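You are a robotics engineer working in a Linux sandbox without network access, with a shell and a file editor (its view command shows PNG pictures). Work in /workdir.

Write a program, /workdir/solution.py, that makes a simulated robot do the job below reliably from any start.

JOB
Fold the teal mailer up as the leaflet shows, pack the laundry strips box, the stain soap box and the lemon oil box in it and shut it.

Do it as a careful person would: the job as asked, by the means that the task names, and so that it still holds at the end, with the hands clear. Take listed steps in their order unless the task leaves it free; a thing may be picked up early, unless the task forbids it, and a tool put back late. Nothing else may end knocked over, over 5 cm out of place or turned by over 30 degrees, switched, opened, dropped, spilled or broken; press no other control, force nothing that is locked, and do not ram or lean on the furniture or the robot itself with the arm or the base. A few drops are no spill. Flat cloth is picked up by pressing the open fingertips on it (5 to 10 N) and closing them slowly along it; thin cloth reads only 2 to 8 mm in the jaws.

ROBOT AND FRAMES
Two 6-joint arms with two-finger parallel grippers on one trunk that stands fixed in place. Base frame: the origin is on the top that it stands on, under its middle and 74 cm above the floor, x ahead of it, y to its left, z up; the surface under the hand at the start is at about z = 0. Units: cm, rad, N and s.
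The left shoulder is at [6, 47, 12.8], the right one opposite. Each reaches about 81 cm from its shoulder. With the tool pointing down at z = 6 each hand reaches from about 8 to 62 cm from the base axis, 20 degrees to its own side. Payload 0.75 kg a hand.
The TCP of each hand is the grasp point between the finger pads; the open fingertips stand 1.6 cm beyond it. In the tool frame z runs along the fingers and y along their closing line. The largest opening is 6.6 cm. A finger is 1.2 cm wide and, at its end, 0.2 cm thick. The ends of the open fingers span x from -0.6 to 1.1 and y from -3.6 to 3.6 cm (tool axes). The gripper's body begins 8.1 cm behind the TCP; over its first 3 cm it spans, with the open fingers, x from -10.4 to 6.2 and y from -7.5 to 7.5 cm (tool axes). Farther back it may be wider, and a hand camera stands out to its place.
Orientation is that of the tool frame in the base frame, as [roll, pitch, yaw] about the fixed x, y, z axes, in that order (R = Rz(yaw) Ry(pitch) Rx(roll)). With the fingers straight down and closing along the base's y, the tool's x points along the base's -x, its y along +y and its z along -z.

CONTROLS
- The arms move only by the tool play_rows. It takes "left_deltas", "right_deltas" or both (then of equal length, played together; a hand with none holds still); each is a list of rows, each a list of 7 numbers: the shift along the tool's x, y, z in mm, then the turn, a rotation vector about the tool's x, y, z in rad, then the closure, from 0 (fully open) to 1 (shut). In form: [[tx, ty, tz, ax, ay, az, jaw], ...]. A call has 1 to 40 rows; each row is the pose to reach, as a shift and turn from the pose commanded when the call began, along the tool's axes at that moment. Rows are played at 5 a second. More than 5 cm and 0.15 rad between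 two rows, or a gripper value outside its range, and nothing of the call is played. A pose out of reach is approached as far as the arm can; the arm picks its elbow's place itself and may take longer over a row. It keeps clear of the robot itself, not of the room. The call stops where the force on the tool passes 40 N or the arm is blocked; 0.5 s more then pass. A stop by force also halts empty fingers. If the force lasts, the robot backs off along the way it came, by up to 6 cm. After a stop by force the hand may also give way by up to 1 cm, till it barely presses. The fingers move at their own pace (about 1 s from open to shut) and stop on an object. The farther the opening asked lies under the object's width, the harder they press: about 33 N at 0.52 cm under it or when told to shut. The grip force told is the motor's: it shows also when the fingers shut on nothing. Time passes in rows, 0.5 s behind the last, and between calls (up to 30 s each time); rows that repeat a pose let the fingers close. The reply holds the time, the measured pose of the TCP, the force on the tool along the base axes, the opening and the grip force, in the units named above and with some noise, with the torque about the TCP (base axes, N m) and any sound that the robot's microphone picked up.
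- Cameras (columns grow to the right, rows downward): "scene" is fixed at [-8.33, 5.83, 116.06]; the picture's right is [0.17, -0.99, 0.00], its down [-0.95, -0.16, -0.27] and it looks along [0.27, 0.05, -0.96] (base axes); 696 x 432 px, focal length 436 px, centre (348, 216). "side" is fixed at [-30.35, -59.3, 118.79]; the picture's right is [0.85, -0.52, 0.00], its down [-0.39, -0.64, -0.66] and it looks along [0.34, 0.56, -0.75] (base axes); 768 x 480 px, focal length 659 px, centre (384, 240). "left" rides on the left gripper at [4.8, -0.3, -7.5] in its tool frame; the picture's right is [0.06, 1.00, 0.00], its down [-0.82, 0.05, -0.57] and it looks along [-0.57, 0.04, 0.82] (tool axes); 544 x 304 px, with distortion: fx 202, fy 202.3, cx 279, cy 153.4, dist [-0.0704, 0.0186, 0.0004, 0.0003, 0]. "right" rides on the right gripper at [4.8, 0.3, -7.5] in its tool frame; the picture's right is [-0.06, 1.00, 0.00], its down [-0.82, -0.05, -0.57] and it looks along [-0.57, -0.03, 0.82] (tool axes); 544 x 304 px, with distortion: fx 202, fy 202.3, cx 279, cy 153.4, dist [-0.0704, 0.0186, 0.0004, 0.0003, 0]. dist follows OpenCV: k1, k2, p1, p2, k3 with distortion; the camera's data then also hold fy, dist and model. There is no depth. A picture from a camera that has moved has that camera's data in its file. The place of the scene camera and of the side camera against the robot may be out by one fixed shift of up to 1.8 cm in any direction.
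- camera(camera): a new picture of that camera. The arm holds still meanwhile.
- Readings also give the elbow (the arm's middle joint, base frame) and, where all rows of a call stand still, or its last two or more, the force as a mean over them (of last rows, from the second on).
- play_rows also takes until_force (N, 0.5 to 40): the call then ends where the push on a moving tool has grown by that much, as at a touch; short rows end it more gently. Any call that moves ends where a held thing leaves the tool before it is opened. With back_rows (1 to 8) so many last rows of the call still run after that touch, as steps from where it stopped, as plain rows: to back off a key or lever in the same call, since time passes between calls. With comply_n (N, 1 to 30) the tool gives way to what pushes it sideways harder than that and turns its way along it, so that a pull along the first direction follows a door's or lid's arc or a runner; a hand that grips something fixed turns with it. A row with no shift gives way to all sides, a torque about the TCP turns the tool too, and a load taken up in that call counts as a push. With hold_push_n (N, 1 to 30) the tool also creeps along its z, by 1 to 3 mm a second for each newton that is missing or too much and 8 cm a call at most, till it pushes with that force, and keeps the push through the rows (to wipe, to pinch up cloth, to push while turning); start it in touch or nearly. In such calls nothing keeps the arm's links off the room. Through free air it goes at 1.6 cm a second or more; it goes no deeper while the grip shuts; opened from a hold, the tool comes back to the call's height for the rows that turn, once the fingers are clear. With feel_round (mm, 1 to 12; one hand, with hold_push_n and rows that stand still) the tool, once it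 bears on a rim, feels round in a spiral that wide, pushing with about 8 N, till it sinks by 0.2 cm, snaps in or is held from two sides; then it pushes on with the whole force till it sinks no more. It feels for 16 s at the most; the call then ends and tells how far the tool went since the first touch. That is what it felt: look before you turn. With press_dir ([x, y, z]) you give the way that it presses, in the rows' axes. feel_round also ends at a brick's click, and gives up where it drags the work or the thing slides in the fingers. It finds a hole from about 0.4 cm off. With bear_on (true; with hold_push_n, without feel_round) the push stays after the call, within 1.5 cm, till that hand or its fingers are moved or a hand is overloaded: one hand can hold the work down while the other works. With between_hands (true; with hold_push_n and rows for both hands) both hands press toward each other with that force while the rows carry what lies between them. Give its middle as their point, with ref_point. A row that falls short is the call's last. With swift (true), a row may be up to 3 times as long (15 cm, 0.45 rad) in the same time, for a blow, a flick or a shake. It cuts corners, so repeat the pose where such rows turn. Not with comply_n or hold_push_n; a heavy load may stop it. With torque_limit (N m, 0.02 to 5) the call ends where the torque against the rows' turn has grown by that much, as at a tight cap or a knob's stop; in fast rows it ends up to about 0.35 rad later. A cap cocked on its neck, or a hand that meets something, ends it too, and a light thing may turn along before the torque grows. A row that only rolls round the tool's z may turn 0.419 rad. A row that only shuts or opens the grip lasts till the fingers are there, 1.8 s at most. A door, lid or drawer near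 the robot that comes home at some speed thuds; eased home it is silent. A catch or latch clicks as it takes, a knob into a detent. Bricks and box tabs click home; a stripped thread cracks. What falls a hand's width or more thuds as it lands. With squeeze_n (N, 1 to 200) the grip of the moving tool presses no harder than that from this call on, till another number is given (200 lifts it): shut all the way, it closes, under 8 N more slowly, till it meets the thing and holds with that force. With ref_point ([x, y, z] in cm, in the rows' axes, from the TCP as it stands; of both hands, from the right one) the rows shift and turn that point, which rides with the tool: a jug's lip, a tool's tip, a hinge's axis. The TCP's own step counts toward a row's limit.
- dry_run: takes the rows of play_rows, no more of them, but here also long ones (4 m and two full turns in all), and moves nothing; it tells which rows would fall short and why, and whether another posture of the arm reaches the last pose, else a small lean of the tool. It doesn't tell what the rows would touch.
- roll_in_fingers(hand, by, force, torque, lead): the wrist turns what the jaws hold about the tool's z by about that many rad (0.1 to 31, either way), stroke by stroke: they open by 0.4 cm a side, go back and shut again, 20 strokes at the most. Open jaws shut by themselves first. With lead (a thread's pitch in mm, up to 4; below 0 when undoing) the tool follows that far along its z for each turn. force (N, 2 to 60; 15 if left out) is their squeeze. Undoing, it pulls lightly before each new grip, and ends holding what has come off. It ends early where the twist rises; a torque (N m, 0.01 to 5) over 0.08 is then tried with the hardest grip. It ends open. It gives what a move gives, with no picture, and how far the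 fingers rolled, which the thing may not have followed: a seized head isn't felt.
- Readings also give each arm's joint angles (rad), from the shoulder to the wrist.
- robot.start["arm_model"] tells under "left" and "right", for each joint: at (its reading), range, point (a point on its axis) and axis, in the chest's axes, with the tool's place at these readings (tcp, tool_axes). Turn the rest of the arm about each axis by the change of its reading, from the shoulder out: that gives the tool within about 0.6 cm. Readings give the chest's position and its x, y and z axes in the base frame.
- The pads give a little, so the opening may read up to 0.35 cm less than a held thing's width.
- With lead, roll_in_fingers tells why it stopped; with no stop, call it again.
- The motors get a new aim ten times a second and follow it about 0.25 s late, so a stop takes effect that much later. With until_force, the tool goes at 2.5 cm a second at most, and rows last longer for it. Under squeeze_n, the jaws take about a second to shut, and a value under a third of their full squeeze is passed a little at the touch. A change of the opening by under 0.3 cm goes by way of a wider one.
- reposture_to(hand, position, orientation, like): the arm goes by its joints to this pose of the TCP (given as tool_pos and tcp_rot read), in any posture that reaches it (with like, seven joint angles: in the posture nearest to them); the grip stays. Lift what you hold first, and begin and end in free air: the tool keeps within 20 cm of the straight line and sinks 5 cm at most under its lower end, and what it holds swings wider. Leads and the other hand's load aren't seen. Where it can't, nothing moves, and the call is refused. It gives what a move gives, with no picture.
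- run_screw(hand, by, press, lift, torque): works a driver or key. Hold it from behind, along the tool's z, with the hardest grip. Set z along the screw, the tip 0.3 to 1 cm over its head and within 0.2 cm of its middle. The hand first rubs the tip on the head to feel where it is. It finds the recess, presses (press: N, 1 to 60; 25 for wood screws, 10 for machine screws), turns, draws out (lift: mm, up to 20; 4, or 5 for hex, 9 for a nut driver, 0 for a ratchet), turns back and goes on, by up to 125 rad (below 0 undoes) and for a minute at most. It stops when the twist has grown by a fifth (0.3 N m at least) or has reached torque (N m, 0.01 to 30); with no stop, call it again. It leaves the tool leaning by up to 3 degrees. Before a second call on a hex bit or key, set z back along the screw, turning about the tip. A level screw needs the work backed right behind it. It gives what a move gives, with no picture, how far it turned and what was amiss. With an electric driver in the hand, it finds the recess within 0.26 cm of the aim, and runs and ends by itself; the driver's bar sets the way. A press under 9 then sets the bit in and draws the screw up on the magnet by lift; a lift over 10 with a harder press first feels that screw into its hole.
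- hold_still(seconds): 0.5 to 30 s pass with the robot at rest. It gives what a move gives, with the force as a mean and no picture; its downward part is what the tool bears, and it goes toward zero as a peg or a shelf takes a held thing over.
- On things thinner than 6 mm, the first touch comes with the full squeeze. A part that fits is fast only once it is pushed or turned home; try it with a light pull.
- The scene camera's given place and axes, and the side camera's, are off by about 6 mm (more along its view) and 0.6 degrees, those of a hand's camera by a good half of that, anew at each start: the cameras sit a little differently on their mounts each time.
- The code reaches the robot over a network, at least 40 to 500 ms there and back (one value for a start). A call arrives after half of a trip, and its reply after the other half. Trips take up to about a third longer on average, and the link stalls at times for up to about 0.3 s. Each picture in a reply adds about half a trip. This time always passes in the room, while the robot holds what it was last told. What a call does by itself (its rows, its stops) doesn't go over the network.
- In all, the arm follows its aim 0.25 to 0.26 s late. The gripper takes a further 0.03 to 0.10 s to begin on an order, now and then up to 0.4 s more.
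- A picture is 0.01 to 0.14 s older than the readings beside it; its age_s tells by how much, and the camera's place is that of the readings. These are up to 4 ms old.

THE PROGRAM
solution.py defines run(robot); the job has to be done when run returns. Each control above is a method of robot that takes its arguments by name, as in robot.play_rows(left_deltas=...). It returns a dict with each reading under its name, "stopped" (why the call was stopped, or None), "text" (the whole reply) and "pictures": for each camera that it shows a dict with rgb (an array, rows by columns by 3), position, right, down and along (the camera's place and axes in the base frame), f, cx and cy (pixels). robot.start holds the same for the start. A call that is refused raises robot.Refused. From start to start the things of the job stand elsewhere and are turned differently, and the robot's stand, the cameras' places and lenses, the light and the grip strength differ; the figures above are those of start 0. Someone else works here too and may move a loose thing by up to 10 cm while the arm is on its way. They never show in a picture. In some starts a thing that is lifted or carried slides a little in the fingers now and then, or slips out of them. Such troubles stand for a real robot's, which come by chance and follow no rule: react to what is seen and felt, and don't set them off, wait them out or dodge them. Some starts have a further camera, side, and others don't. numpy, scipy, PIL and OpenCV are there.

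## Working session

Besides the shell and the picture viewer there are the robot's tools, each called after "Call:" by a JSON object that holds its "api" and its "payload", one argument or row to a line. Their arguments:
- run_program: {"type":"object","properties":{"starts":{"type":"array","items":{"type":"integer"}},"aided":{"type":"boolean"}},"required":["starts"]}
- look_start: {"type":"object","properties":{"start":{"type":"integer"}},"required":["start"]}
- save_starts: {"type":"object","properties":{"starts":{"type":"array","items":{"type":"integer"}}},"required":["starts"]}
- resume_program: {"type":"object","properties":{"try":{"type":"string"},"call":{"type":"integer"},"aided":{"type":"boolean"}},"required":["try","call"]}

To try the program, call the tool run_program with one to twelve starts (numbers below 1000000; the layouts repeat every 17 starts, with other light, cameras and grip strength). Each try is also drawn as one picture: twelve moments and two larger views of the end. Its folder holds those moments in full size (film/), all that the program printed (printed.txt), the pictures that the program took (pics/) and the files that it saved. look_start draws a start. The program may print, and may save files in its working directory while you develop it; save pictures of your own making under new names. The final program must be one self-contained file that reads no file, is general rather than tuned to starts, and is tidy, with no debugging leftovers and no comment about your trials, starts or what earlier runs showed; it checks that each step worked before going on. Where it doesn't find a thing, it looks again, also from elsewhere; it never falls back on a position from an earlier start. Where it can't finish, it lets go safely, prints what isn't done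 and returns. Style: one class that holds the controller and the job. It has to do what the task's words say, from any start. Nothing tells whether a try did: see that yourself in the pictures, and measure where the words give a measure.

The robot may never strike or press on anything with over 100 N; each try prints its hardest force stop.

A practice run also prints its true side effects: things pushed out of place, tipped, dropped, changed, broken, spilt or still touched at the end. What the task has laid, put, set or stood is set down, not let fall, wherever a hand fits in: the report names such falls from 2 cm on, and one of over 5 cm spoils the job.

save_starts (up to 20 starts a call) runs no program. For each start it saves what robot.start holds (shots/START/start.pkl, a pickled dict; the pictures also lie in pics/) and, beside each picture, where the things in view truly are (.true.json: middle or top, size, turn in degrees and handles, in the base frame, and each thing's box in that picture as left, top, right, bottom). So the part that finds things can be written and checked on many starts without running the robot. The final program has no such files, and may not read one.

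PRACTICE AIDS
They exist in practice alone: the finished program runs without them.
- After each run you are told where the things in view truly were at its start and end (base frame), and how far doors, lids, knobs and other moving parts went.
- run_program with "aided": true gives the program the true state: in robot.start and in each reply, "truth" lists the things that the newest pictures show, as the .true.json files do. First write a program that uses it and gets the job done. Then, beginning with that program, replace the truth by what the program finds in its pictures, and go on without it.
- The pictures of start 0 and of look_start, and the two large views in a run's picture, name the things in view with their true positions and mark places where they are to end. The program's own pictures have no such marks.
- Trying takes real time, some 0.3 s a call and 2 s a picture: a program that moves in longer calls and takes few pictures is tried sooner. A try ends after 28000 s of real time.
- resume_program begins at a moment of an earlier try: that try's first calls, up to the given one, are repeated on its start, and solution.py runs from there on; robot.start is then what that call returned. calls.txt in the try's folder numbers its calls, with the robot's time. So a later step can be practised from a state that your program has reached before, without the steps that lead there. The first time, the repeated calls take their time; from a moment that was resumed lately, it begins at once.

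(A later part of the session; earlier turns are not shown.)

```bash
cd /workdir; cat src/c_eyes.py
```

```text
    # ------------------------------------------------------------------------------------ pictures

    def shoot(self, camera):
        """A new picture, with the layers that the searches read."""
        picture = self.robot.camera(camera=camera)['pictures'][camera]
        red, green, blue = cv2.split(cv2.GaussianBlur(picture['rgb'].astype(np.float32), (0, 0), .6))
        cyan = (green + blue) / 2 - red
        teal = (cyan - 1.5 * np.maximum(blue - green - 6, 0)) / (green + 12)
        hue = np.log(np.dstack([red + 4, blue + 4]) / (green[..., None] + 4))
        warm = (abs(hue - (.06, -.22)).max(-1) < .13) & (green > 50)
        light = np.median(green[warm]) if warm.any() else 140
        not_robot = (green > .6 * light) | ((teal < -.08) & (green > 35))
        view = {'camera': camera, 'picture': picture, 'teal': teal, 'cyan': cyan, 'hue': hue, 'warm': warm,
                'light': green / light, 'open': not_robot.astype(np.float32),
                'evidence': np.where(teal > .22, .6, -1. * not_robot),
                'read': self.joints(camera) - self.offsets(camera) if camera in HANDS else None}
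        view['stand'] = self.camera_stand(view, self.errors)
        return view

    @staticmethod
    def camera_stand(view, errors):
        """True position and axes of a view's camera, given the robot's errors."""
        picture, camera = view['picture'], view['camera']
        eye, axes = vec(*picture['position']), np.column_stack([picture[k] for k in ('right', 'down', 'along')])
        error = errors[ERRORS_OF[camera]]
        twist = turn(unit(error[-3:]), length(error[-3:]))
        if camera == 'scene':
            return eye + error[:3], twist @ axes
        (read_tip, tip), (read, rotation), _, _ = forward(camera, view['read'] + np.outer((0, 1), error[:6]))
        return tip + rotation @ ((eye - read_tip) @ read + error[6:9]), rotation @ twist @ read.T @ axes

    @staticmethod
    def pixels(view, points, stand=None):
        """Column and row at which points of the base frame show; far off the picture if they don't."""
        picture, (eye, axes) = view['picture'], stand or view['stand']
        x, y, depth = np.moveaxis((points - eye) @ axes, -1, 0)
        x, y = x / np.maximum(depth, .1), y / np.maximum(depth, .1)
        k1, k2, p1, p2, _ = picture.get('dist', np.zeros(5))
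        square = np.minimum(x * x + y * y, 4)
        scale = 1 + k1 * square + k2 * square ** 2
        column = picture['f'] * (x * scale + 2 * p1 * x * y + p2 * (square + 2 * x * x))
        row = picture.get('fy', picture['f']) * (y * scale + 2 * p2 * x * y + p1 * (square + 2 * y * y))
        pixels = np.stack([column + picture['cx'] - .5, row + picture['cy'] - .5], -1)
        return np.where(((depth > 1) & (square < 4))[..., None], pixels, -999.)

    @staticmethod
    def sample(layer, pixels, order=1):
        """Values of a picture's layer; 0 off the picture."""
        return ndimage.map_coordinates(layer, [pixels[..., 1], pixels[..., 0]], order=order, output=float)

    # ------------------------------------------------------------------ finding the mailer in them

    def locate(self, views, span, span_yaw, unsure=()):
        """Coarse search round the present place; tells which share of the model then lies on teal."""
        loose = []
        for name in HINGES:
            if name in unsure or PANELS[name][0] in loose:
                loose.append(name)
        points = self.random.permutation(self.card(without=loose))

        def evidence(places, count):
            return np.concatenate([self.sample(view['evidence'], self.pixels(view, placed(points[:count], places)), 0)
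                                   for view in views], -1)

        shifts = np.arange(-span, span + 1, 2)
        places = self.place + vec(*product(shifts, shifts, np.arange(-span_yaw, span_yaw + 1, 6)))
        for count, keep, step in ((80, 150, 1), (200, 12, .5), (400, 3, .25), (400, 1, 0)):
            scores = np.concatenate([evidence(part, count).mean(-1)
                                     for part in np.array_split(places, len(places) // 4000 + 1)])
            scores -= .02 * np.tanh(length((places - self.place) * (1, 1, .3)) / 3)
            best = places[np.argsort(-scores)[:keep]]
            places = (best[:, None] + step * vec(*product((-1, 0, 1), (-1, 0, 1), (-3, 0, 3)))).reshape(-1, 3)
        self.place = best[0]
        seen = evidence(self.place, 400)
        return (seen > 0).sum() / max((seen != 0).sum(), 120)

    def expected_edges(self, view, frames):
        """Edges of the model that this view should show.

        They are steps from teal to the background, or lines: brown cut edges with teal behind them.
        Gives their points on the flat blank, panels, which are lines, pixels and outward directions.
        """
        eye = self.unplaced(view['stand'][0])
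        points, rotations = folded(frames, EDGE, EDGE_PANEL), frames[0][EDGE_PANEL]
        outward, sight = apply(rotations, EDGE_NORMAL), unit(points - eye)
        facing, tangent = dot(sight, rotations[..., 2]), np.cross(outward, rotations[..., 2])
        across = unit(np.cross(tangent, sight))
        across *= np.where(dot(across, outward) < 0, -1, 1)[:, None]
        probes = np.r_[points - .5 * outward, points + .55 * across, points + across]
        inner, *beyond = card_distance(frames, eye, probes).reshape(3, -1)
        visible = inner > length(points - .5 * outward - eye) - .2
        step = visible & np.isinf(beyond).all(0) & (abs(facing) > .2)
        line = (visible & EDGE_IS_CUT & (dot(sight, outward) < -.4) & np.isfinite(beyond).all(0)
                & (np.min(beyond, 0) > length(points - eye) + 1))
        chosen = step | line
        flat = (EDGE - np.outer(step * np.sign(facing) * MID, UP))[chosen]
        points = folded(frames, flat, EDGE_PANEL[chosen])
        pixel, onward, aside = self.pixels(view, placed(
            points + .05 * np.stack([0 * points, tangent[chosen], across[chosen]]), self.place))
        normal = unit((onward - pixel)[:, ::-1] * (1, -1))
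        normal *= np.sign(dot(normal, aside - pixel))[:, None]
        return flat, EDGE_PANEL[chosen], line[chosen], pixel, normal

    def support(self, views, probes, angles):
        """How well the views bear out a mailer with these hinge angles: its edges, and teal behind the probes."""
        frames, total = panel_frames({**self.angle, **angles}), 0
        for view in views:
            covered = np.isfinite(card_distance(frames, self.unplaced(view['stand'][0]), self.unplaced(probes)))
            total += .15 * self.sample(view['evidence'], self.pixels(view, probes[covered]), 0).sum()
            _, _, line, pixel, normal = self.expected_edges(view, frames)
            profile = pixel + vec(-2.5, -1, 0, 1, 2.5)[:, None, None] * normal
            teal, clear = self.sample(view['teal'], profile), self.sample(view['open'], profile)
            dip = 2 * (np.minimum(teal[0], teal[4]) - teal[1:4].min(0))
            drop = (teal[0] - teal[4]) * clear[4]
            on_card = teal[0] > .22
            hidden = np.where(on_card, (teal[4] < .22) & (clear[4] < .5), clear[0] < .5)
            total += np.where(on_card, np.clip(np.where(line, dip, drop), 0, .35) - .08, -.3)[~hidden].sum()
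        return total

    def match_edges(self, view, frames, reach):
        """The expected edges that are found within `reach` cm, with where they truly are."""
        flat, panels, line, pixel, normal = self.expected_edges(view, frames)
        scale = view['picture']['f'] / length(placed(folded(frames, flat, panels), self.place) - view['stand'][0])
        limit = np.clip(reach * scale, 2, 30)[:, None]
        offsets = np.arange(-3, 2 * limit.max(initial=2) + 3.6, .5) - np.ceil(limit.max(initial=2))
        profile = pixel[:, None] + offsets[:, None] * normal[:, None]
        teal, cyan, clear = (np.lib.stride_tricks.sliding_window_view(self.sample(view[layer], profile), 13, 1)
                             for layer in ('teal', 'cyan', 'open'))
        middle = offsets[6:-6]
        drop = (teal[..., 5] - teal[..., 7]) * (teal[..., 12] < .12) * (clear[..., 12] > .9)
        dip = (np.minimum(teal[..., 0], teal[..., 12]) - teal[..., 6]) * (teal[..., 12] > .28)
        strength = np.where(line[:, None], dip - .03, drop) * (teal[..., 0] > .28) * (abs(middle) <= limit)
        rows, best = np.arange(len(flat)), np.argmax(strength * (1 - .4 * abs(middle) / limit), 1)
        teal, cyan = teal[rows, best], cyan[rows, best]
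        share = np.clip((cyan - cyan[:, 12:]) / np.maximum(cyan[:, :1] - cyan[:, 12:], 1), 0, 1)
        depth = np.maximum(np.minimum(teal[:, :1], teal[:, 12:]) - teal, 1e-6)
        fine = np.where(line, depth @ np.linspace(-3, 3, 13) / depth.sum(1), .5 * share[:, 1:12].sum(1) - 2.75)
        found = strength[rows, best] > .04
        matches = (flat, panels, pixel + (middle[best] + fine)[:, None] * normal,
                   normal / np.hypot(.6, .1 * scale)[:, None])
        return [part[found] for part in matches]

    def fit(self, views, reaches=(1.2, .7, .5), learn=False, loose=True):
        """Fits the model's edges to the views: its place and hinges, or its place and the robot's errors."""
        self.angle.update(self.known)
        state = prior = np.r_[self.place, self.errors if learn else list(self.angle.values())]
        firmness = np.diag(np.r_[.05, .05, .005, np.full(len(state) - 3, 5. ** -2 if loose else 1e4)])
        if learn:
            firmness[3:, 3:] = self.certainty
        for hinge in () if learn else self.known:
            firmness[(3 + HINGES.index(hinge),) * 2] = 1e4

        def misfit(values):
            frames = panel_frames(self.angle if learn else dict(zip(HINGES, values[3:])))
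            return np.concatenate([
                dot(self.pixels(view, placed(folded(frames, flat, panels), values[:3]),
                                self.camera_stand(view, values[3:]) if learn else None) - pixel, normal)
                for view, (flat, panels, pixel, normal) in zip(views, matches)])

        for reach in reaches:
            matches = [self.match_edges(view, panel_frames(self.angle), reach) for view in views]
            start, base = state, misfit(state)
            slopes = np.column_stack([(misfit(state + nudge) - base) / .01 for nudge in .01 * np.eye(len(state))])
            slopes[abs(slopes).max(1) > 500] = 0
            for _ in range(8):
                residual = base + slopes @ (state - start)
                weighted = slopes.T / 6 / (1 + (residual / max(1, 1.5 * reach)) ** 2)
                information = weighted @ slopes + firmness
                state = state - np.linalg.solve(information, weighted @ residual + firmness @ (state - prior))
            self.place = state[:3]
            if learn:
                self.errors = state[3:]
                for view in views:
                    view['stand'] = self.camera_stand(view, self.errors)
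            else:
                self.angle = dict(zip(HINGES, state[3:]))
        if learn:
            self.certainty = np.linalg.inv(np.linalg.inv(information)[3:, 3:])
        return len(residual), np.median(abs(residual)) if len(residual) else np.inf

    def track(self, views, unsure=()):
        """Updates the model. `unsure` holds lists of options for the hinges that may have moved."""
        names, place, angle = {name for options in unsure for name in options[0]}, self.place, self.angle
        starts = []
        for span, span_yaw in ((4, 12), (16, 66)):
            self.place = place
            if (self.locate(views, span, span_yaw, names) > .6
                    and all(length((self.place - start) * (1, 1, .25)) > 2.5 for start in starts)):
                starts.append(self.place)
        if not starts:
            self.place = place
            raise InterruptedError('the mailer is not to be seen')
        cards = [self.card()] + [self.card(angles) for options in unsure for angles in options[::5]]
        probes = self.random.choice(np.concatenate(placed(np.concatenate(cards), np.array(starts))), 1000)
        probes += self.random.normal(0, 2.5, probes.shape)
        results = []
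        for self.place in starts:
            self.angle = dict(angle)
            for _ in range(2 if unsure else 0):
                for options in unsure:
                    self.angle.update(max(options, key=partial(self.support, views, probes)))
                self.fit(views, (1.2, .7))
            self.fit(views)
            results.append((self.support(views, probes, {}), self.place, self.angle))
        _, self.place, self.angle = max(results, key=lambda result: result[0])

    @staticmethod
    def between(hinge, low, high):
        """Options for one hinge, in steps that move its far edge by a few pixels."""
        return [{hinge: angle} for angle in np.arange(low, high, 1.5 if hinge in ('back', 'lid') else 3.5)]

    def viewpoints(self, hand, target, distances=(34, 41), elevations=(40, 50, 62), rolls=(0, -45, 45), coming=()):
        """Reachable, safe postures from which the hand's camera sees the target, and their settings."""
        settings = vec(*product(range(0, 360, 15), elevations, distances, rolls))
        toward = np.array([slope(azimuth, elevation) for azimuth, elevation, _, _ in settings])
        rotations = np.array([tool(-out, -UP) @ turn(UP, roll) @ tool(SIGHT, U).T
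                              for out, roll in zip(toward, settings[:, 3])])
        tips = target + toward * settings[:, 2:3] - rotations @ CAMERA_AT
        joints, slack = inverse(hand, tips[:, None], rotations[:, None])
        joints, slack = joints[0, :, 0], slack[0, :, 0]
        gaps = self.clearance(hand, WIDE, coming)(joints)
        worth = np.minimum(slack / 10, gaps / 4)
        good = worth >= min(1, worth.max() - .2)
        return joints[good], settings[good]

    def park(self, hand, coming=()):
        """Puts the hand where it hides little of the mailer and sees the inside of the wall that matters."""
        if (hand in self.watching and length((self.watching[hand] - self.place) * (1, 1, .2)) < 5
                and self.clearance(hand, WIDE, coming)(self.aim[hand]) > 2):
            return
        card = placed(self.card(), self.place)
        target = (card.mean(0) + self.place * (1, 1, 0)) / 2
        joints, settings = self.viewpoints(hand, target, coming=coming)
        azimuth, elevation, distance, roll = settings.T
        wall = 'back' if self.latched else 'front'
        eyes = self.unplaced(target + slope(azimuth, elevation).T * distance[:, None])
        facing = unit(eyes - PANELS[wall][1]) @ panel_frames(self.angle)[0][NAMES.index(wall), :, 2]
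        rays = arm_spheres(hand, joints, WIDE) - self.scene_eye
        shadows = self.scene_eye - rays * self.scene_eye[2] / rays[..., 2:]
        hiding = (cKDTree(card[:, :2]).query(shadows[..., :2])[0] < ARM_RADII).mean(-1)
        cost = ((wrap(azimuth - atan2(*(SHOULDER[hand] - target)[1::-1])) / 50) ** 2 + 2 * hiding
                + 10 * np.maximum(.42 - facing, 0) + abs(elevation - 50) / 20 + distance / 20 + abs(roll) / 60)
        self.transit(hand, joints[np.argmin(cost)], WIDE)
        self.watching[hand] = self.place

    def look(self, *unsure):
        """Parks the free hands and measures the mailer."""
        for hand in HANDS:
            if hand not in self.engaged:
                self.park(hand)
        self.track([self.shoot(camera) for camera in ('scene', *HANDS)], unsure)

    def look_again(self, *unsure):
        """Looks after a mishap, from other places too if the mailer doesn't show."""
        for attempt in range(4):
            try:
                if attempt:
                    hand = HANDS[attempt % 2]
                    self.transit(hand, self.random.choice(self.viewpoints(hand, self.place * (1, 1, 0), (45,))[0]))
                    self.track([self.shoot(camera) for camera in ('scene', *HANDS)], unsure)
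                return self.look(*unsure)
            except self.snags as snag:
                print(f'Looking again: {snag}')
        raise RuntimeError('the mailer is lost from sight')

    def glance(self):
        """Measures the mailer from where the hands are; it must still be about where it was."""
        before = self.place
        self.track([self.shoot(camera) for camera in ('scene', *HANDS)])
        if length((self.place - before) * (1, 1, .25)) > 2.5:
            raise InterruptedError('the mailer has moved')

    # ---------------------------------------------------------------- taking stock at the beginning

    def find_blank(self):
        """Finds the flat blank, from other postures of the arms too if they hide it."""
        for swing in (0, 25, -25):
            for hand in HANDS if swing else ():
                self.reposture(hand, self.aim[hand] + vec(swing * np.sign(SHOULDER[hand][1]), -8, 0, 0, 0, 0))
            view, guesses = self.shoot('scene'), []
            for yaw in range(-180, 180, 60):
                self.place = vec(10, 0, yaw)
                self.locate([view], 44, 30)
                guesses.append((self.fit([view], (1.5, .8), loose=False)[0], tuple(self.place)))
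            matches, self.place = max(guesses)[0], vec(*max(guesses)[1])
            if matches > 80:
                return view
        raise RuntimeError('the mailer was not found')

    def tour(self, hand, count):
        """Views of the blank from this hand, in postures as unlike as can be, and one with the hand parked."""
        target, views = placed(vec(0, 4, 0)[None], self.place)[0], []
        joints, _ = self.viewpoints(hand, target, (30, 38), (45, 60, 78), range(-180, 180, 45))
        chosen = [joints[np.argmin(length(joints - self.aim[hand]))]]
        while len(chosen) < count:
            chosen.append(joints[np.argmax(cdist(joints, chosen, w=(4, 2, 2, 1, 2, .3)).min(1))])
        for move in [*(partial(self.transit, hand, posture, WIDE, 4) for posture in sorted(chosen, key=lambda row: row[5])),
                     partial(self.park, hand)]:
            try:
                move()
                views.append(self.shoot(hand))
            except self.snags as snag:
                print(f'Leaving out a view: {snag}')
                self.reposture(hand, self.joints(hand))
        return views + [self.shoot('scene')]

    def calibrate(self, count, reaches):
        """Measures the errors of the arms and cameras on the flat blank, seen from many postures."""
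        for _ in range(3):
            views, before = [self.shoot('scene')], (self.errors, self.certainty)
            self.locate(views, 12, 30)
            place = self.place
            for hand in HANDS:
                views += self.tour(hand, count)
            self.locate(views[-1:], 12, 30)
            if length((self.place - place) * (1, 1, .3)) < 1.5:
                matches, misfit = self.fit(views, reaches, learn=True)
                if matches > 400 and misfit < .8:
                    self.note_bare_table(views)
                    return
            self.errors, self.certainty = before
        raise RuntimeError('the cameras could not be calibrated on the blank')

    def table_hue(self, view):
        """The table's colour in this view."""
        ground = vec(*product(6 + self.ahead * np.arange(0, 45, 1.5), np.arange(-40, 40, 1.5), [0]))
        pixels = self.pixels(view, ground)
        columns, rows = np.rint(pixels[self.sample(view['warm'], pixels, 0) > 0]).astype(int).T
        return np.median(view['hue'][rows, columns], axis=0) if len(rows) > 20 else vec(.06, -.21)

    def note_bare_table(self, views):
        """Keeps for each view where it shows nothing but the table and the flat blank."""
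        for view in views:
            hue = cv2.GaussianBlur(view['hue'], (0, 0), 1.2)
            bare = (length(hue - self.table_hue(view)) < .055) & (view['light'] > .4)
            blank = self.pixels(view, placed(CARD, self.place))
            blank = np.int32(blank[blank[:, 0] > -990])
            if len(blank):
                over_blank = cv2.fillConvexPoly(np.zeros(bare.shape, np.uint8), cv2.convexHull(blank), 1) > 0
                bare |= ndimage.binary_dilation((view['teal'] > .22) & over_blank, iterations=4)
            self.survey_views.append((view, ndimage.binary_erosion(bare, iterations=2)))

    def map_room(self, trusted=True):
        """Carves the free space out of the room along the lines of sight to the bare table.

        An untrusted map rests on one picture; what is black in it, as the arms are, counts as low.
        """
        cells, free = ROOM_POINTS, np.zeros(ROOM_CELLS, bool)
        for view, bare in self.survey_views:
            view['stand'] = self.camera_stand(view, self.errors)
            pixels = self.pixels(view, cells)
            free |= self.sample(bare, pixels, 0) > 0
            if not trusted:
                black = ndimage.binary_dilation((view['light'] < .7) & ~view['warm'], iterations=4)
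                free |= (self.sample(black, pixels, 0) > 0) & (cells[..., 2] > 10)
        height = ndimage.median_filter((np.cumsum(free, 2) == 0).sum(2), 3)
        low = self.ahead * (cells[..., 0, 0] - 6) < -8                   # the floor beside the table
        for box in self.boxes.values():
            low |= length(cells[..., 0, :2] - box[:2]) < 11
        solid = np.arange(ROOM_CELLS[2]) < np.where(low, np.minimum(height, 3), height)[..., None]
        solid |= length(cells[..., :2] + MAST_LEAN * np.maximum(cells[..., 2:] - 10, 0)) < 3.5
        for x, y, radius in FEET:
            solid |= (length(cells[..., :2] - (x, y)) < radius) & (cells[..., 2] < 7)
        self.room = CELL * (ndimage.distance_transform_edt(~solid) - ndimage.distance_transform_edt(solid)
                            + solid - .5)

    # --------------------------------------------------------------------------- finding the boxes

    def box_layer(self, view, name):
        """1 where the picture has the box's colour, -1 where it hasn't."""
        red, blue = np.moveaxis(view['hue'] - self.table_hue(view), -1, 0)
        likeness = {'laundry strips': np.minimum((blue - .33) / .06, (-red - .17) / .06),
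                    'lemon oil': np.minimum((-blue - .4) / .15, (view['light'] - .45) / .1),
                    'stain soap': np.minimum.reduce([(blue - red - .1) / .04, (red + .3) / .06,
                                                     (.2 - blue) / .04, (view['light'] - .75) / .15])}
        return np.clip(likeness[name], -1, 1)

    def find_box(self, name, views, centre, span, step, floors):
        """Best match of the box's top within `span` of `centre`: (x, y, yaw, top), and its score."""
        size, layers = BOXES[name].size, [self.box_layer(view, name) for view in views]
        band, half = max(.45, 2 * step), int(8 / step)
        grid = np.stack(np.meshgrid(*[np.arange(-int(span / step) - half, int(span / step) + half + 1) * step] * 2), -1)
        stamp = np.stack(np.meshgrid(*[np.arange(-half, half + 1) * step] * 2), -1)
        best = -np.inf, None
        for floor in floors:
            points = np.dstack([grid + centre[:2], np.full(grid.shape[:2], floor + size[2])])
            seen = np.float32(np.mean([self.sample(layer, self.pixels(view, points))
                                       for view, layer in zip(views, layers)], axis=0))
            seen[self.ahead * (points[..., 0] - 6) < -13] = -1               # the floor beside the table
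            lettering = cv2.getStructuringElement(cv2.MORPH_ELLIPSE, (int(.8 / step) * 2 + 1,) * 2)
            seen = cv2.morphologyEx(seen, cv2.MORPH_CLOSE, lettering)

            def match(yaw):
                beyond = (abs(stamp @ turn(UP, yaw)[:2, :2]) - size[:2] / 2).max(-1)
                inner = np.clip(-beyond / step, 0, 1) * (.15 + np.exp(-(beyond / band) ** 2))
                outer = np.clip(beyond / step, 0, 1) * np.exp(-(beyond / band) ** 2)
                kernel = np.float32(inner / inner.sum() - outer / outer.sum()) / 2
                _, score, _, (column, row) = cv2.minMaxLoc(cv2.matchTemplate(seen, kernel, cv2.TM_CCORR))
                return score, (*points[row + half, column + half, :2], yaw, floor + size[2])

            yaw = max(map(match, range(0, 180, 6)))[1][2]
            best = max(best, *map(match, yaw + np.arange(-4, 4.1, .5)), key=lambda option: option[0])
        return vec(*best[1]), best[0]
```

```bash
cd /workdir; cat src/d_plan.py
```

```text
    # --------------------------------------------------------- choosing where and how to do a step

    def way(self, side, stages, card, dislike=0., first=8):
        """One way to do a step with the hand on that side, rated by its gap from `card` and the table.

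        Its first stage is the pose at which the hand waits. Spheres before `first` may touch the card.
        """
        poses = dense(sum(stages, []), 3, 12)
        spheres = hand_spheres(*poses)
        gaps = np.minimum(card.query(spheres)[0], spheres[..., 2] + .6) - HAND_RADII
        return Way(self.hand_at[side], stages, poses, spheres, .7 + gaps[:, first:].min() / 2, dislike)

    def reach(self, way, places):
        """How comfortably a way can be run with the mailer at each of these places: 1 is ample."""
        points, rotations, _ = way.poses
        slack = inverse(way.hand, placed(points, places), turn(UP, places[:, 2])[:, None] @ rotations)[1]
        comfort = np.minimum(slack.min(-1).max(0) / 12, way.margin)
        good = comfort > -.5
        room = self.room_at(placed(way.spheres.reshape(-1, 3), places[good]))
        comfort[good] = np.minimum(comfort[good], .3 + (room - np.resize(HAND_RADII, room.shape[1])).min(-1) / 4)
        return comfort

    def swept(self, way, place, back=0):
        """Centres of the arm's spheres all along a way, or along its way out if drawn `back`."""
        path = self.on_table([moved(pose, back=back) for pose in sum(way.stages, [])], place)
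        return arm_spheres(way.hand, self.posture(way.hand, path)[0], dense(path)[2])[::2]

    def make_room(self, way):
        """Parks the other hand clear of a way."""
        self.park(OTHER[way.hand], np.concatenate([self.swept(way, self.place, back) for back in (0, 8)]))

    def plan(self, works, holds, shape, reluctance, missed=()):
        """The best place for the mailer (None for where it is), working way and holding way.

        The flat blank can only be dragged, not turned, and has to lie where it can be gripped later.
        `missed` holds places to which it could not be slid.
        """
        flat = self.angle['front'] < 12
        yaws = [self.place[2]] if flat else -90 * self.ahead + np.arange(-45, 46, 15)
        places = vec(self.place, *product(6 + self.ahead * np.arange(10, 42, 2.5), np.arange(-35, 36, 2.5), yaws))
        free = self.room_at(placed(np.unique(np.rint(shape / CELL), axis=0) * CELL, places)).min(-1)
        keep = np.r_[True, free[1:] > min(0, free.max() - 2)]
        places, free = places[keep], free[keep]
        cost = np.r_[0, reluctance + .01 * length(wrap(places[1:] - self.place) * (1, 1, .2))]
        for place in missed:
            cost[1:] += length(wrap(places[1:] - place) * (1, 1, .7)) < 10
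        limit = np.minimum(1, .5 + free / 5)
        if flat:
            limit = np.minimum(limit, .1 + np.max([self.reach(way, places) for way in self.grips(20)], axis=0))
        comfort = np.minimum([self.reach(way, places) for way in works], limit)[:, None]
        cost = cost + vec(*(way.dislike for way in works))[:, None, None]
        if holds:
            apart = [[gap_between(work.spheres, hold.spheres, HAND_RADII) / 2 if work.hand != hold.hand else -9
                      for hold in holds] for work in works]
            comfort = np.minimum(np.minimum(comfort, [self.reach(way, places) for way in holds]),
                                 np.array(apart)[..., None])
            cost = cost + vec(*(way.dislike for way in holds))[:, None]
        best, card = (-np.inf,), cKDTree(shape)
        for rank in np.argsort((cost - comfort).ravel())[:200]:
            work, hold, place = choice = np.unravel_index(rank, comfort.shape)
            if comfort[choice] - cost[choice] < best[0] + .03:
                break
            ways = [works[work]] + holds[hold:hold + 1]
            arms = [self.swept(way, places[place]) for way in ways]
            forearms = (np.concatenate(arms)[:, -5:] - places[place] * (1, 1, 0)) @ turn(UP, places[place, 2])
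            exact = min(comfort[choice], (card.query(forearms)[0].min() - ARM_RADII[-1]) / 2,
                        gap_between(*arms, ARM_RADII) / 2 if holds else 1)
            best = max(best, (exact - cost[choice], exact, place, ways), key=lambda option: option[0])
        _, exact, place, ways = best
        if exact < -.3:
            raise RuntimeError('the hands have no room for it')
        return places[place] if place else None, ways, exact

    def arrange(self, make):
        """Slides the mailer to where a step can be done. `make` gives the ways and the card's shape."""
        missed = []
        for slides in range(8):
            station, ways, _ = self.plan(*make(), .3 + .1 * slides, missed)
            if station is None:
                return ways
            before = self.place
            self.slide(station)
            if length(wrap(self.place - before) * (1, 1, .35)) < min(3, length(wrap(self.place - station) * (1, 1, .35))):
                missed.append(station)
        raise InterruptedError('the mailer does not stay where it is put')

    def set_up(self, make, push=8):
        """Readies the mailer and both hands for a step and takes hold, if with a push; gives the chosen ways."""
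        work, *holds = ways = self.arrange(make)
        for way in ways:
            self.make_room(way)
        for way in ways[::-1]:
            self.approach(way.hand, self.on_table(sum(way.stages, [])))
        self.glance()
        for hold in holds if push else ():
            self.take_hold(hold, push)
        self.engaged.append(work.hand)
        return ways

    def take_hold(self, way, push):
        """Runs the second stage, pinches if the third is a pinch, and runs the third bearing down."""
        _, reach, bear = way.stages[:3]
        self.engaged.append(way.hand)
        self.work(way.hand, reach, step=2)
        if bear[0][2] < reach[-1][2]:
            self.pinch(way.hand)
            self.work(way.hand, bear, push=push, step=.5)
        else:
            self.bear_down(way.hand, bear, push)

    def bear_down(self, hand, path, push):
        """Sets the fingertips down, then presses; tells how far above the path's end they met the card."""
        self.work(hand, path + [moved(path[-1], -.15 * UP)], step=.3)
        self.work(hand, path[-1:], push=push / 2)
        rise = UP * np.clip(forward(hand, self.joints(hand))[0] - self.on_table(path)[-1][0], -.6, .6)
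        self.work(hand, [moved(path[-1], rise)], push=push)
        return rise

    def pinch(self, hand):
        self.jaws(hand, 0)
        if self.width(hand) < .08:
            raise InterruptedError('the fingers closed on nothing')

    # -------------------------------------------------------------------- ways to hold the mailer

    def presses(self, spots, shape, trailing=None):
        """Ways to press on flat card with the shut fingertips; `spots` holds (side, u, v).

        Fingers that drag the card lean toward the azimuth `trailing`, or friction wedges the soft arm.
        """
        ways, card = [], cKDTree(shape[shape[:, 2] > 1.2])
        for (side, u, v), lean, roll in product(spots, (0, 15, 30, 45), range(0, 360, 45)):
            azimuths = 90 - side * vec(90, 40, 140) if trailing is None else [trailing]
            for azimuth in azimuths[:3 if lean else 1]:
                touch = vec(u, v, 2 * MID), tool(-slope(azimuth, 90 - lean), slope(roll, 0)), 0.
                ways.append(self.way(side, [[moved(touch, UP, back=10)], [moved(touch, UP)], [touch]], card,
                                     lean / 400 if trailing is None else abs(lean - 32) / 40, 2))
        return sorted(ways, key=lambda way: way.dislike - min(way.margin, 1))[:160]

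    def pinches(self, side, pose, card, onward=(), dislike=0., last=()):
        """The way to pinch card at this pose and go on from there, with a last stage for later."""
        stages = [[moved(pose, back=8, opening=3.5)], [moved(pose, opening=3.5)], [pose, *onward], list(last)]
        return self.way(side, stages, card, dislike, 4)

    @staticmethod
    def scoop(at, front):
        """Stages that get the fingers round the front wall, even a low one, and the angle it then has."""
        entry = max(front, 46)
        edge = on_wall(front, FRONT_WALL) - np.interp(front, (30, 46), (.4, 0)) * outside(entry)
        depth = min(2.8, (edge[1] - 1.55) / sin(entry))
        return [[at(edge + 6 * along(entry) + (0, 2), entry, 3.2)],
                [at(edge + 1.5 * along(entry), entry, 3.2), at(edge - depth * along(entry), entry, 3.2),
                 at(on_wall(entry, 4.1), entry, np.interp(front, (30, 46), (1, 3.2)))]], entry

    def front_holds(self, sides, across, front, lowered=92, slants=(20, 0, 35)):
        """Ways to pinch the front wall; a raised one is held at `lowered` and left upright at the end."""
        card, ways = cKDTree(self.card(without=['front', *product(['front ear'], SIDES)])), []
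        for side, flip, slant in product(sides, SIDES, slants):
            at = partial(section(vec(side * across, -HALF_V, 0), V, flip), slant=side * slant)
            stages, entry = self.scoop(at, front)
            first, held, last = (at(on_wall(angle, 4.1), angle)
                                 for angle in ((entry, lowered, 92) if entry > 70 else [entry] * 3))
            ways.append(self.way(side, stages + [[first, held], [last]], card, abs(slant - 20) / 400, 4))
        return ways

    def wall_holds(self, sides, coming=({},)):
        """Ways to pinch a finished side wall from above, clear of the card at the `coming` hinge angles."""
        ways = []
        for side, flip, (v, slant) in product(sides, SIDES, ((-1.3, 25), (.5, 45), (-2, 10))):
            card = cKDTree(np.concatenate([self.card(angles, product(FINISHED, [side])) for angles in coming]))
            pose = section(vec(side * 9.95, v, 0), -side * U, flip)
            ways.append(self.pinches(side, pose(vec(0, 4.2), 90, slant=-side * slant), card))
        return ways

    def grips(self, front):
        """Ways to take the mailer firmly, so that it can be slid and turned."""
        if self.latched:
            return self.wall_holds(self.latched)
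        return [way for across in (2.5, -2.5, 6, -5)
                for way in self.front_holds(SIDES, across, front, slants=(20, 0, 35, -28))]

    def ear_holds(self, side):
        """Ways to pinch a back ear and stand the back wall upright with it."""
        card, ways = cKDTree(self.card(without=[('back ear', side)])), []
        for lean, flip in product((45, 30), SIDES):
            flat = (vec(side * 10.1, HALF_V + 4.2, MID + 3.4), tool(-slope(90, lean), -flip * UP), 0.)
            grip, *onward = (swung(flat, PANELS['back'][1], U, angle)
                             for angle in (*np.linspace(self.angle['back'], 82, 5), 92))
            ways.append(self.pinches(side, grip, card, onward[:-1], (45 - lean) / 150 + (flip < 0) / 10, onward[-1:]))
        return ways

    # ------------------------------------------------------------------------- sliding the mailer

    def route(self, goal, turning):
        """Places from the present one to the goal, along which the card keeps off everything else."""
        outline = self.card()[:len(EDGE)][EDGE_IS_CUT]

        def rated(stops):
            places = np.concatenate([np.linspace(a, b, int(length((b - a) * (1, 1, .35)) / 1.2) + 2)[1:]
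                                     for a, b in zip(stops, stops[1:])])
            points = placed(outline, places)
            by_robot = (length(points[..., None, :2] - FEET[:, :2]) < FEET[:, 2] + 5).any(-1)
            crowding = np.maximum(3.2 - self.room_at(points), 0) ** 2 * np.where(by_robot, .2, 3)
            return crowding.max(-1).sum() + length(np.diff(stops, axis=0) * (1, 1, .35)).sum(), stops, places

        best = rated(np.linspace(self.place, self.place + wrap(goal - self.place) * (1, 1, turning), 4))
        for spread in np.geomspace(1.5, .15, 250):
            shares = np.r_[0, self.random.uniform(0, 1, 2), 0]
            change = np.outer(shares, spread * self.random.normal(0, (6, 6, 16 * turning)))
            best = min(best, rated(best[1] + change), key=lambda option: option[0])
        return np.r_[[self.place], best[2]]

    def farthest(self, ways, route):
        """The way of holding that gets farthest along a route, and that part of the route."""
        def rated(way):
            ends = [self.on_table([way.stages[0][0], way.stages[2][0]], place) for place in route]
            points, rotations = (np.array([[pose[part] for pose in end] for end in ends]) for part in (0, 1))
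            slack = inverse(way.hand, points.swapaxes(0, 1), rotations.swapaxes(0, 1))[1].min(1)
            comfort = np.minimum(np.minimum.accumulate(slack, -1).max(0) / 12, self.reach(way, route))
            comfort = np.minimum.accumulate(np.minimum(comfort, 1))
            worth = np.where(comfort > .1, np.linspace(0, 2, len(route)), -9) + comfort - way.dislike
            return worth.max(), way, route[:np.argmax(worth) + 1]

        return max(map(rated, ways), key=lambda option: option[0])[1:]

    def slide(self, goal):
        """Slides the mailer toward the goal, as far as one hold of it allows, and looks where it is."""
        route, push = [], 0
        if self.angle['front'] > 12:
            way, route = self.farthest(self.grips(self.angle['front']), self.route(goal, True))
        if len(route) < 2 and not self.latched:
            spots = [(side, u, v) for side in SIDES for u, v in ((0, 2), (6 * side, 2), (-6 * side, 2), (0, 19))]
            spots = [spot for spot in spots if spot[2] < HALF_V or self.angle['back'] < 5]
            heading = atan2(*self.unplaced(goal)[1::-1])
            (way, route), push = self.farthest(self.presses(spots, self.card(), heading), self.route(goal, False)), 9
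        if len(route) < 2:
            raise RuntimeError('neither hand can slide the mailer')
        path = self.on_table(sum(way.stages, []))
        path += [self.on_table(way.stages[2][-1:], place)[0] for place in route[1:]]
        joints = self.posture(way.hand, path + [moved(path[-1], back=8)])[0]
        self.park(OTHER[way.hand], arm_spheres(way.hand, joints, WIDE))
        self.approach(way.hand, path)
        self.glance()
        self.take_hold(way, push)
        point, rotation, opening = self.pose(way.hand)
        grip = [(self.unplaced(point), turn(UP, -self.place[2]) @ rotation, opening)]
        route = route + np.linspace(self.place - route[0], np.zeros(3), len(route))
        path = [self.on_table(grip, place)[0] for place in route]
        try:
            friction = .5 * push * unit(np.gradient([pose[0] for pose in path], axis=0))
            self.follow(way.hand, path, push, thrust=friction)
        finally:
            point, rotation = forward(way.hand, self.joints(way.hand))[:2]
            misses = [length(pose[0] - point) + 5 * abs(pose[1] - rotation).max() for pose in path]
            self.place = route[np.argmin(misses)]
        self.follow(way.hand, [moved(self.pose(way.hand), (point - self.pose(way.hand)[0]) * (1, 1, 0))], push / 2)
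        self.withdraw(way.hand)
        self.look()
```

```bash
cd /workdir; cat src/e_fold.py
```

```text
    # -------------------------------------------------------------------------------- the folding

    def pursue(self, step, done, *unsure, tries=5):
        """Repeats a step until the pictures show that it has taken."""
        for attempt in range(tries):
            try:
                step(attempt)
                self.let_go()
                self.look(*unsure)
            except self.snags as snag:
                print(f'Starting the step afresh: {snag}')
                self.let_go()
                self.look_again(*unsure)
            if done():
                return
        raise RuntimeError(f'it did not take in {tries} tries')

    def survey(self):
        """Finds the blank, learns the robot's errors and the free room, and pulls the blank into the open."""
        view = self.find_blank()
        self.scene_eye = view['stand'][0]
        self.ahead = 1 if sin(self.place[2]) < 0 else -1
        self.note_bare_table([view])
        self.map_room(trusted=False)
        self.calibrate(3, (2.5, 1.8, 1.2, .7, .5))
        self.map_room()
        self.hand_at = dict(zip(SIDES, ('right', 'left')[::self.ahead]))
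        self.pursue(lambda _: self.arrange(self.prising), lambda: self.plan(*self.prising(), .8)[0] is None)
        self.calibrate(4, (1.5, 1, .7, .5))
        for name in BOXES:
            self.spot(name, [view for view, _ in self.survey_views[-3:] if view['camera'] == 'scene'], True)
        self.map_room()
        self.look()

    def prising(self):
        """Ways to pinch the flat front wall between its edge and its face and to tip it up.

        At first the hand leans, so that only its outer finger comes down, on the table beside the edge.
        """
        card, ways = self.card(), []
        tree = cKDTree(card)
        for side, u, flip in product(SIDES, (3, -3), SIDES):
            down = section(vec(u, -HALF_V, 0), V, flip)(vec(-FRONT_WALL - .6, 0), 85, WIDE, 1)
            arc = [swung(down, PANELS['front'][1], U, -angle) for angle in range(0, 61, 12)]
            ways.append(self.way(side, [[moved(down, 9 * UP)], [down], arc], tree))
        return ways, [], card

    def bear(self, hand, path, push):
        """Runs a path pressing down; gives the push to ask for next, so that about 26 N are truly felt."""
        self.work(hand, path, push=push)
        return np.clip(push + .7 * (26 - self.reading[hand + '_force'][2]), 16, 42)

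    def span_front(self, hand, down):
        """Pinches the flat front wall with the inner finger close to the crease, where it hinders least.

        The outer finger nudges the edge; then the hand rocks on it till the wrist feels the inner one bear.
        Gives the pose of the pinch and its push.
        """
        def torque():
            return self.reading[hand + '_wrist_torque'] @ slope(self.place[2], 0)

        self.work(hand, [moved(down, .7 * UP)], step=2)
        pose = moved(down, self.bear_down(hand, [down], 4))
        self.work(hand, [moved(pose, .05 * UP), moved(pose, (0, 1.3, .05))], step=.2)
        pose = moved(pose, V * (self.unplaced(forward(hand, self.joints(hand))[0]) - pose[0]))
        push = self.bear(hand, [pose], self.bear(hand, [pose], 20))
        toe, leaning = pose[0] + WIDE / 2 * vec(0, *outside(85)), torque()
        for tilt in np.arange(1, 6, .3):
            grip = swung(pose, toe, U, -tilt)
            push = self.bear(hand, [grip], push)
            if torque() > leaning + .9:
                break
        self.jaws(hand, 5, squeeze=18)
        if self.width(hand) < 6:
            raise InterruptedError('the front wall was not pinched')
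        return moved(grip, opening=5.), push

    def prise_front(self):
        """The flat blank offers no grip until its front wall stands off the table."""
        def step(_):
            (hand, (_, (down,), _), *_), = self.set_up(self.prising)
            grip, push = self.span_front(hand, down)
            hinge = vec(0, grip[0][1] - self.width(hand) / 2 + FRONT_WALL, MID)
            arc = [swung(grip, hinge, U, -angle) for angle in (1, 2, 3, 4.5, *range(6, 58, 3))]
            for first, last in pairwise((0, 2, 4, 6, 8, 10, 13, 17, 22)):
                push = self.bear(hand, arc[first:last], push)
            self.work(hand, [moved(pose, .1 * UP) for pose in arc[:11:-1]])
            self.angle['front'] = 23.
            self.jaws(hand, WIDE)

        self.pursue(step, lambda: self.angle['front'] > 12, self.between('front', 0, 50), tries=8)

    def swinging(self):
        """Ways to swing the base up over the held lid by its front wall, which creases the back wall."""
        hinge, swings = PANELS['back'][1], np.linspace(0, 130, 24)
        bends = np.interp(swings, (0, 60, 95, 130), (max(self.angle['front'], 46), 20, -10, -30))
        flat = self.card({'back': 0})
        clouds = [flat]
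        for swing, bend in zip(swings[::2], bends[::2]):
            moving = self.card({'front': bend}, ['back', 'lid', 'tuck', *product(('wing', 'back ear'), SIDES)])
            clouds.append(hinge + (moving - hinge) @ turn(U, swing))
        shape, tree, ways = np.concatenate(clouds), cKDTree(flat), []
        for side, u, flip, slant in product(SIDES, (2.5, -2.5, 5, -5), SIDES, (0, 15, 30, -15, -30)):
            at = partial(section(vec(u, -HALF_V, 0), V, flip), slant=side * slant)
            stages, entry = self.scoop(at, self.angle['front'])
            ways.append(self.way(side, stages + [
                [swung(at(on_wall(bend, 4.1), bend), hinge, U, -swing) for swing, bend in zip(swings, bends)],
                [at(on_wall(angle, 4.1), angle) for angle in np.linspace(entry, 128, 18)]], tree,
                abs(slant) / 300 + abs(u) / 25))
        return ways, self.presses([(side, 5 * side, v) for side in SIDES for v in (19, 23)], shape), shape

    def raise_back(self):
        def step(_):
            ajar = self.angle['back'] > 8            # pressing the lid down would then tip the base up
            (hand, (_, scoop, swing, fold), *_), hold = self.set_up(self.swinging, 0 if ajar else 12)
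            self.work(hand, scoop)
            self.pinch(hand)
            if ajar:
                self.take_hold(hold, 12)
            self.work(hand, swing + swing[:11:-1])
            self.withdraw(hold.hand, 16)
            self.angle['back'], self.known['lid'] = 50., 2.
            self.work(hand, swing[12::-1] + fold + fold[:4:-1])
            self.angle['front'] = 63.

        self.pursue(step, lambda: self.angle['back'] > 35, self.between('back', 0, 75), self.between('front', 0, 90))

    def flattening(self, top):
        """Ways to push the front wall far inward with shut fingers, while the other hand holds the base."""
        first, card, ways = self.angle['front'] - 22, self.card(), []
        tree = cKDTree(self.card(without=['front', *product(['front ear'], SIDES)]))
        for side, flip, slant in product(SIDES, SIDES, (20, 10)):
            pose = section(vec(side * 2.2, -HALF_V, 0), V, flip)
            arc = [pose(on_wall(angle, np.interp(angle, (90, 125), (4.8, 5.6)), .3), np.clip(angle - 30, 48, 85),
                        slant=side * slant) for angle in np.r_[np.linspace(first, 132, 14), np.linspace(135, top, 18)]]
            ways.append(self.way(side, [[moved(arc[0], (0, -3, 7))], [moved(arc[0], -2 * V)], arc], tree,
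                                 (20 - slant) / 200))
        shape = np.concatenate([card] + [self.card({'front': angle}) for angle in (90, 120, 150)])
        return ways, self.presses([(side, 7 * side, 2.8) for side in SIDES], shape), card

    def raise_front(self):
        """Card springs back, so the wall is folded far over until it rests upright."""
        def step(attempt):
            (hand, (_, near, arc), *_), _ = self.set_up(lambda: self.flattening(174 + 3 * attempt), 16)
            self.work(hand, near + arc)
            self.work(hand, arc[:13:-3] + arc[13:3:-1] + [moved(arc[4], (0, -2, 2))])
            self.angle['front'] = 85.

        self.pursue(step, lambda: self.angle['front'] > 83, self.between('front', 40, 105),
                    *(self.between(('front ear', side), -55, 15) for side in SIDES), tries=4)

    def sweeping(self, end, side, top):
        """Ways to sweep a corner ear round its crease with shut fingers."""
        sign, wall = (1, self.angle['back']) if end == 'back' else (-1, min(self.angle['front'], 78))
        up, inward = vec(0, sign * cos(wall), sin(wall)), vec(0, -sign * sin(wall), cos(wall))
        centre = vec(side * EAR_HINGE, sign * HALF_V, MID) + 3.2 * up
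        card, ways = cKDTree(self.card(without=[(end + ' ear', side)])), []
        for flip in SIDES:
            arc = []
            for angle in np.linspace(-25 if end == 'back' else -65, top, 23):
                if end == 'back':
                    fingers = -slope(90 - side * (90 + np.interp(angle, (45, top), (-5, 65))),
                                     np.interp(angle, (10, 65, top), (38, 60, 52)))
                    camera = -UP
                else:
                    fingers = vec(-.2 * side, np.interp(angle, (60, top), (.35, 0)), -1)
                    camera = vec(.3 * side, 1, 0)
                arc.append((centre + 4.2 * (side * cos(angle) * U + sin(angle) * inward),
                            tool(fingers, flip * camera), 0.))
            away = [*arc[:-9:-1], moved(arc[-8], 3 * side * U), moved(arc[-8], (6 * side, 0, 3))]
            ways.append(self.way(side, [[moved(arc[0], 3 * UP, back=7)], [moved(arc[0], back=4)] + arc + away],
                                 card, (flip < 0) / 10))
        if -side in self.latched:
            return ways, self.wall_holds([-side]), self.card()
        return ways, self.front_holds([-side], 7, self.angle['front'], 92 if sign > 0 else wall), self.card()

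    def fold_ear(self, end, side):
        ear = end + ' ear', side

        def step(attempt):
            work, hold = self.set_up(lambda: self.sweeping(end, side, 170 + 3 * attempt))
            self.work(work.hand, work.stages[1], step=1.2)
            self.work(hold.hand, hold.stages[-1][-1:])
            self.angle[ear] = 83.

        self.pursue(step, lambda: self.angle[ear] > 68, self.between(ear, -55, 110), tries=4)

    def rolling(self, side):
        """Ways to raise a side wall and to roll its inner wall over the ears, down to the slots.

        A wall that is still straight is raised from below; one that has a roof is straddled.
        """
        pose = section(vec(side * HALF_U, -1.3, 0), -side * U, side)
        walls = list(product(('outer', 'top', 'inner'), [side]))
        raised, bent = self.angle[walls[0]], self.angle[walls[1]] + self.angle[walls[2]]

        def lifting(outer):
            rolled = np.interp(outer, (15, 40), (0, 10))
            steep = max(outer + rolled, 64)
            point = (on_inner_wall(outer, rolled / 2, rolled, INNER_WALL) + .25 * outside(steep)
                     - np.interp(outer, (15, 45, 88), (2.6, 2.8, 4.2)) * along(steep))
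            return pose(point, 40, np.interp(outer, (45, 88), (0, 5.5)), -1)

        def straddling(outer, rolled):
            point = .17 * outside(outer + rolled) + on_inner_wall(
                outer, np.interp(rolled, (12, 110, 150, 165, 180), (6, 104, 100, 85, 65)), rolled,
                np.interp(rolled, (30, 100, 125, 150), (2.5, 3.8, 3.8, 5.7)))
            across = point - np.minimum(on_wall(outer, 5.75, .2), (np.inf, point[1]))
            elevation = max(40, atan2(*across))
            return pose(point, elevation, max(length(across), 5.5 * (rolled <= 50)), -1,
                        -side * np.interp(elevation, (40, 65), (0, 25)))

        if bent < 55:
            rise = [lifting(outer) for outer in np.linspace(max(24, raised - 8), 88, 16)]
            stages, bent = [[moved(rise[0], (4 * side, 0, 5))], [moved(rise[0], 3.5 * side * U), rise[0]]], 12
        else:
            rise = [straddling(outer, bent) for outer in np.linspace(raised, 90, 10)]
            wide = moved(rise[0], opening=WIDE)
            stages = [[moved(wide, back=8)], [wide]]
        stages += [rise, [straddling(90, rolled) for rolled in np.linspace(bent, 180, int(31 - bent / 6))]]
        holds = self.wall_holds([-side]) if -side in self.latched else self.ear_holds(-side)
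        return ([self.way(side, stages, cKDTree(self.card({'back': 91}, walls)))], holds,
                np.r_[self.card(), self.card({'back': 91})])

    def fold_side(self, side):
        """Tilts the mailer to get a finger under the side, rolls it in and drags its tabs home."""
        walls = list(product(('outer', 'top', 'inner'), [side]))
        finished = {(name, side): angle for name, angle in FINISHED.items()}

        def step(attempt):
            for end in ('back', 'front') if self.angle[walls[0]] < 20 else ():
                if self.angle[end + ' ear', side] < 62:
                    self.fold_ear(end, side)
            (hand, (_, under, rise, roll), *_), hold = self.set_up(lambda: self.rolling(side), 6)
            self.angle['back'] = max(self.angle['back'], 80)
            self.glance()
            held = self.pose(hold.hand)
            pivot, axis = placed(vec(-side * 10.4, 0, 0)[None], self.place)[0], turn(UP, self.place[2]) @ V
            tilts = [swung(held, pivot, axis, -side * tilt) for tilt in range(0, 13, 2)]
            if self.angle[walls[0]] < 25:
                self.follow(hold.hand, tilts, 6)
                self.work(hand, under)
                self.follow(hold.hand, tilts[::-1], 6)
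            else:
                self.work(hand, under)
            self.clicked = False
            self.work(hand, rise)
            if hold.stages[3]:
                self.work(hold.hand, hold.stages[3], push=6)
            self.work(hand, roll)
            for squeeze in (8, 11, 14):
                if not self.clicked:
                    self.work(hand, [moved(roll[-1], (.5 + squeeze / 20) * UP, opening=1.3)], step=.4)
                    self.jaws(hand, 0, squeeze=squeeze)
                    self.work(hand, [moved(roll[-1], -.3 * UP, opening=0.)], push=1.4 * squeeze, step=.2)
            self.work(hand, [moved(roll[-1], opening=1.4)])
            self.jaws(hand, 3)
            self.angle.update(finished)

        loose = [dict(zip(walls, angles)) for angles in product(range(0, 91, 6), (5, 36, 50, 80), (0, 20, 45, 66))]
        self.pursue(step, lambda: self.clicked and self.angle[walls[0]] > 80, [dict(zip(walls, FINISHED.values()))] + loose,
                    self.between('back', 40, 96), tries=4)
        self.latched.append(side)
        self.known.update(finished)
        self.angle.update(finished)

    def on_lid(self, angle, pose, pushed=0.):
        """A pose on the lid of the flat blank, carried along to where the lid is at this angle.

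        The back wall has some play, which is taken up as far as the lid is `pushed` forward (0 to 1).
        """
        angles = {**self.angle, 'lid': angle, 'back': pushed * 91 + (1 - pushed) * self.angle['back']}
        rotation, shift = (part[NAMES.index('lid')] for part in panel_frames(angles))
        return rotation @ pose[0] + shift, rotation @ pose[1], pose[2]

    def twisting(self, top):
        """Ways to pinch the tuck flap from the side and to twist it over its crease."""
        card, ways, hinge = cKDTree(self.card(without=['tuck'])), [], PANELS['tuck'][1]
        for side, flip in product(SIDES, SIDES):
            flat = hinge + (5.8 * side, 3.3, 0), tool(vec(-side * cos(40), -sin(40), 0), flip * V), 0.
            grip, *arc = (self.on_lid(self.angle['lid'], swung(flat, hinge, U, angle))
                          for angle in np.linspace(self.angle['tuck'], top, 19))
            ways.append(self.pinches(side, grip, card, arc, (flip < 0) / 10))
        return ways, self.wall_holds(SIDES, [{'tuck': angle} for angle in np.linspace(0, top, 10)]), self.card()

    def crease_tuck(self):
        def step(attempt):
            work, _ = self.set_up(lambda: self.twisting(136 + 4 * attempt))
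            _, near, arc, _ = work.stages
            self.work(work.hand, near, step=2)
            self.pinch(work.hand)
            self.work(work.hand, arc, push=4)
            self.work(work.hand, arc[:9:-1])
            self.angle['tuck'] = 68.

        self.pursue(step, lambda: self.angle['tuck'] > 58, self.between('tuck', -10, 95), self.between('back', 82, 93),
                    tries=4)

    def clamping(self, side):
        """Ways to fold a wing flat against the lid, with one finger behind the lid."""
        pose, arc = section(vec(side * WING_HINGE, LID_HINGE + 6, 0), -side * U, side), []
        for angle in np.linspace(-20, 180, 26):
            point = on_wall(angle, np.interp(angle, (0, 45, 90, 150), (3.4, 4.4, 4.6, 4.2)), .17)
            elevation = np.interp(angle, (10, 80), (-40, 0))
            opening = max(np.interp(angle, (20, 90, 110), (0, 5.6, 0)), (point[1] + .02) / cos(elevation))
            arc.append(self.on_lid(self.angle['lid'] + np.interp(angle, (0, 25, 70, 120), (0, 6, 5, 0)),
                                   pose(point, elevation, opening, -1, 20 * side), np.clip(angle / 15, 0, 1)))
        card = self.card(without=[('wing', side)])
        way = self.way(side, [[moved(arc[0], back=7)], arc], cKDTree(card))
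        return [way], self.wall_holds([-side]), self.card()

    def crease_wing(self, side):
        """A crease sets more the longer it is held; the wing is to clear both the side wall and the boxes."""
        def step(attempt):
            (hand, (_, arc), *_), _ = self.set_up(lambda: self.clamping(side), 10)
            self.work(hand, arc + arc[-1:] * (5 + 2 * attempt))
            self.jaws(hand, WIDE)
            self.angle['wing', side] = 94.

        self.pursue(step, lambda: self.angle['wing', side] > 84, self.between(('wing', side), -10, 115),
                    self.between('back', 82, 93), self.between('tuck', 35, 85), tries=4)

    def closing(self, top=122):
        """Ways to straddle the edge between lid and tuck flap, to bend the flap in and to bring the lid down.

        The fingers bear far from the edge, so that the flap's spring doesn't push the mailer away.
        """
        lid, tuck, card, ways = self.angle['lid'], self.angle['tuck'], self.card(), []
        tree = cKDTree(self.card(without=['lid', 'tuck', *product(['wing'], SIDES)]))
        for side, flip, slant in product(SIDES, SIDES, (20, 8)):
            pose = section(vec(0, TUCK_HINGE, 0), -V, flip)

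            def at(lid, tuck, share=0):
                """The hand tips over on the lid until, at a share of 1, it is off the flap."""
                on_lid = vec(np.interp(tuck, (50, 90, 120), (2, 3.9, 6.3)), -.02)
                across = on_lid - on_wall(tuck, 4.3, .17)
                return self.on_lid(lid, pose(on_lid, (1 - share) * atan2(*-across) - share * 88,
                                             min(WIDE, length(across) + 3 * share), 1, -side * slant))

            wide, bent = moved(at(lid, tuck), opening=WIDE), np.interp(lid, (0, 55), (10, 52))
            ways.append(self.way(side, [
                [moved(wide, back=8)],
                [wide] + [at(*angles) for angles in np.linspace((lid, tuck), (bent, top), 10)],
                [at(angle, top) for angle in np.linspace(bent, 68, 14)],
                [at(68 + 9 * share, top, share) for share in np.linspace(0, 1, 8)]
                + [at(angle, top, 1) for angle in np.linspace(77, 92, 6)]], tree,
                (20 - slant) / 100 + (flip != side) / 10))
        return ways, [], card

    def shut_lid(self):
        def step(_):
            (hand, (_, bend, lower, press), *_), = self.set_up(self.closing)
            self.known.pop('lid', None)
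            self.work(hand, bend + lower + press)
            for push in (12, 18, 24):
                self.work(hand, press[-1:], push=push)
                if forward(hand, self.joints(hand))[0][2] < self.pose(hand)[0][2] + .65:
                    break
            else:
                raise RuntimeError('the lid does not go all the way down')
            self.follow(hand, [moved(self.pose(hand), 5 * UP)])
            self.angle.update({'lid': 90., 'tuck': 90.})

        ajar = [{'lid': lid, 'tuck': tuck} for lid, tuck in product(range(0, 70, 4), range(20, 80, 8))]
        tucked = [{'lid': lid, 'tuck': np.interp(lid, (68, 80, 92), (103, 97, 88))} for lid in range(68, 93, 2)]
        self.pursue(step, lambda: self.angle['lid'] > 86, ajar + tucked, tries=4)
```

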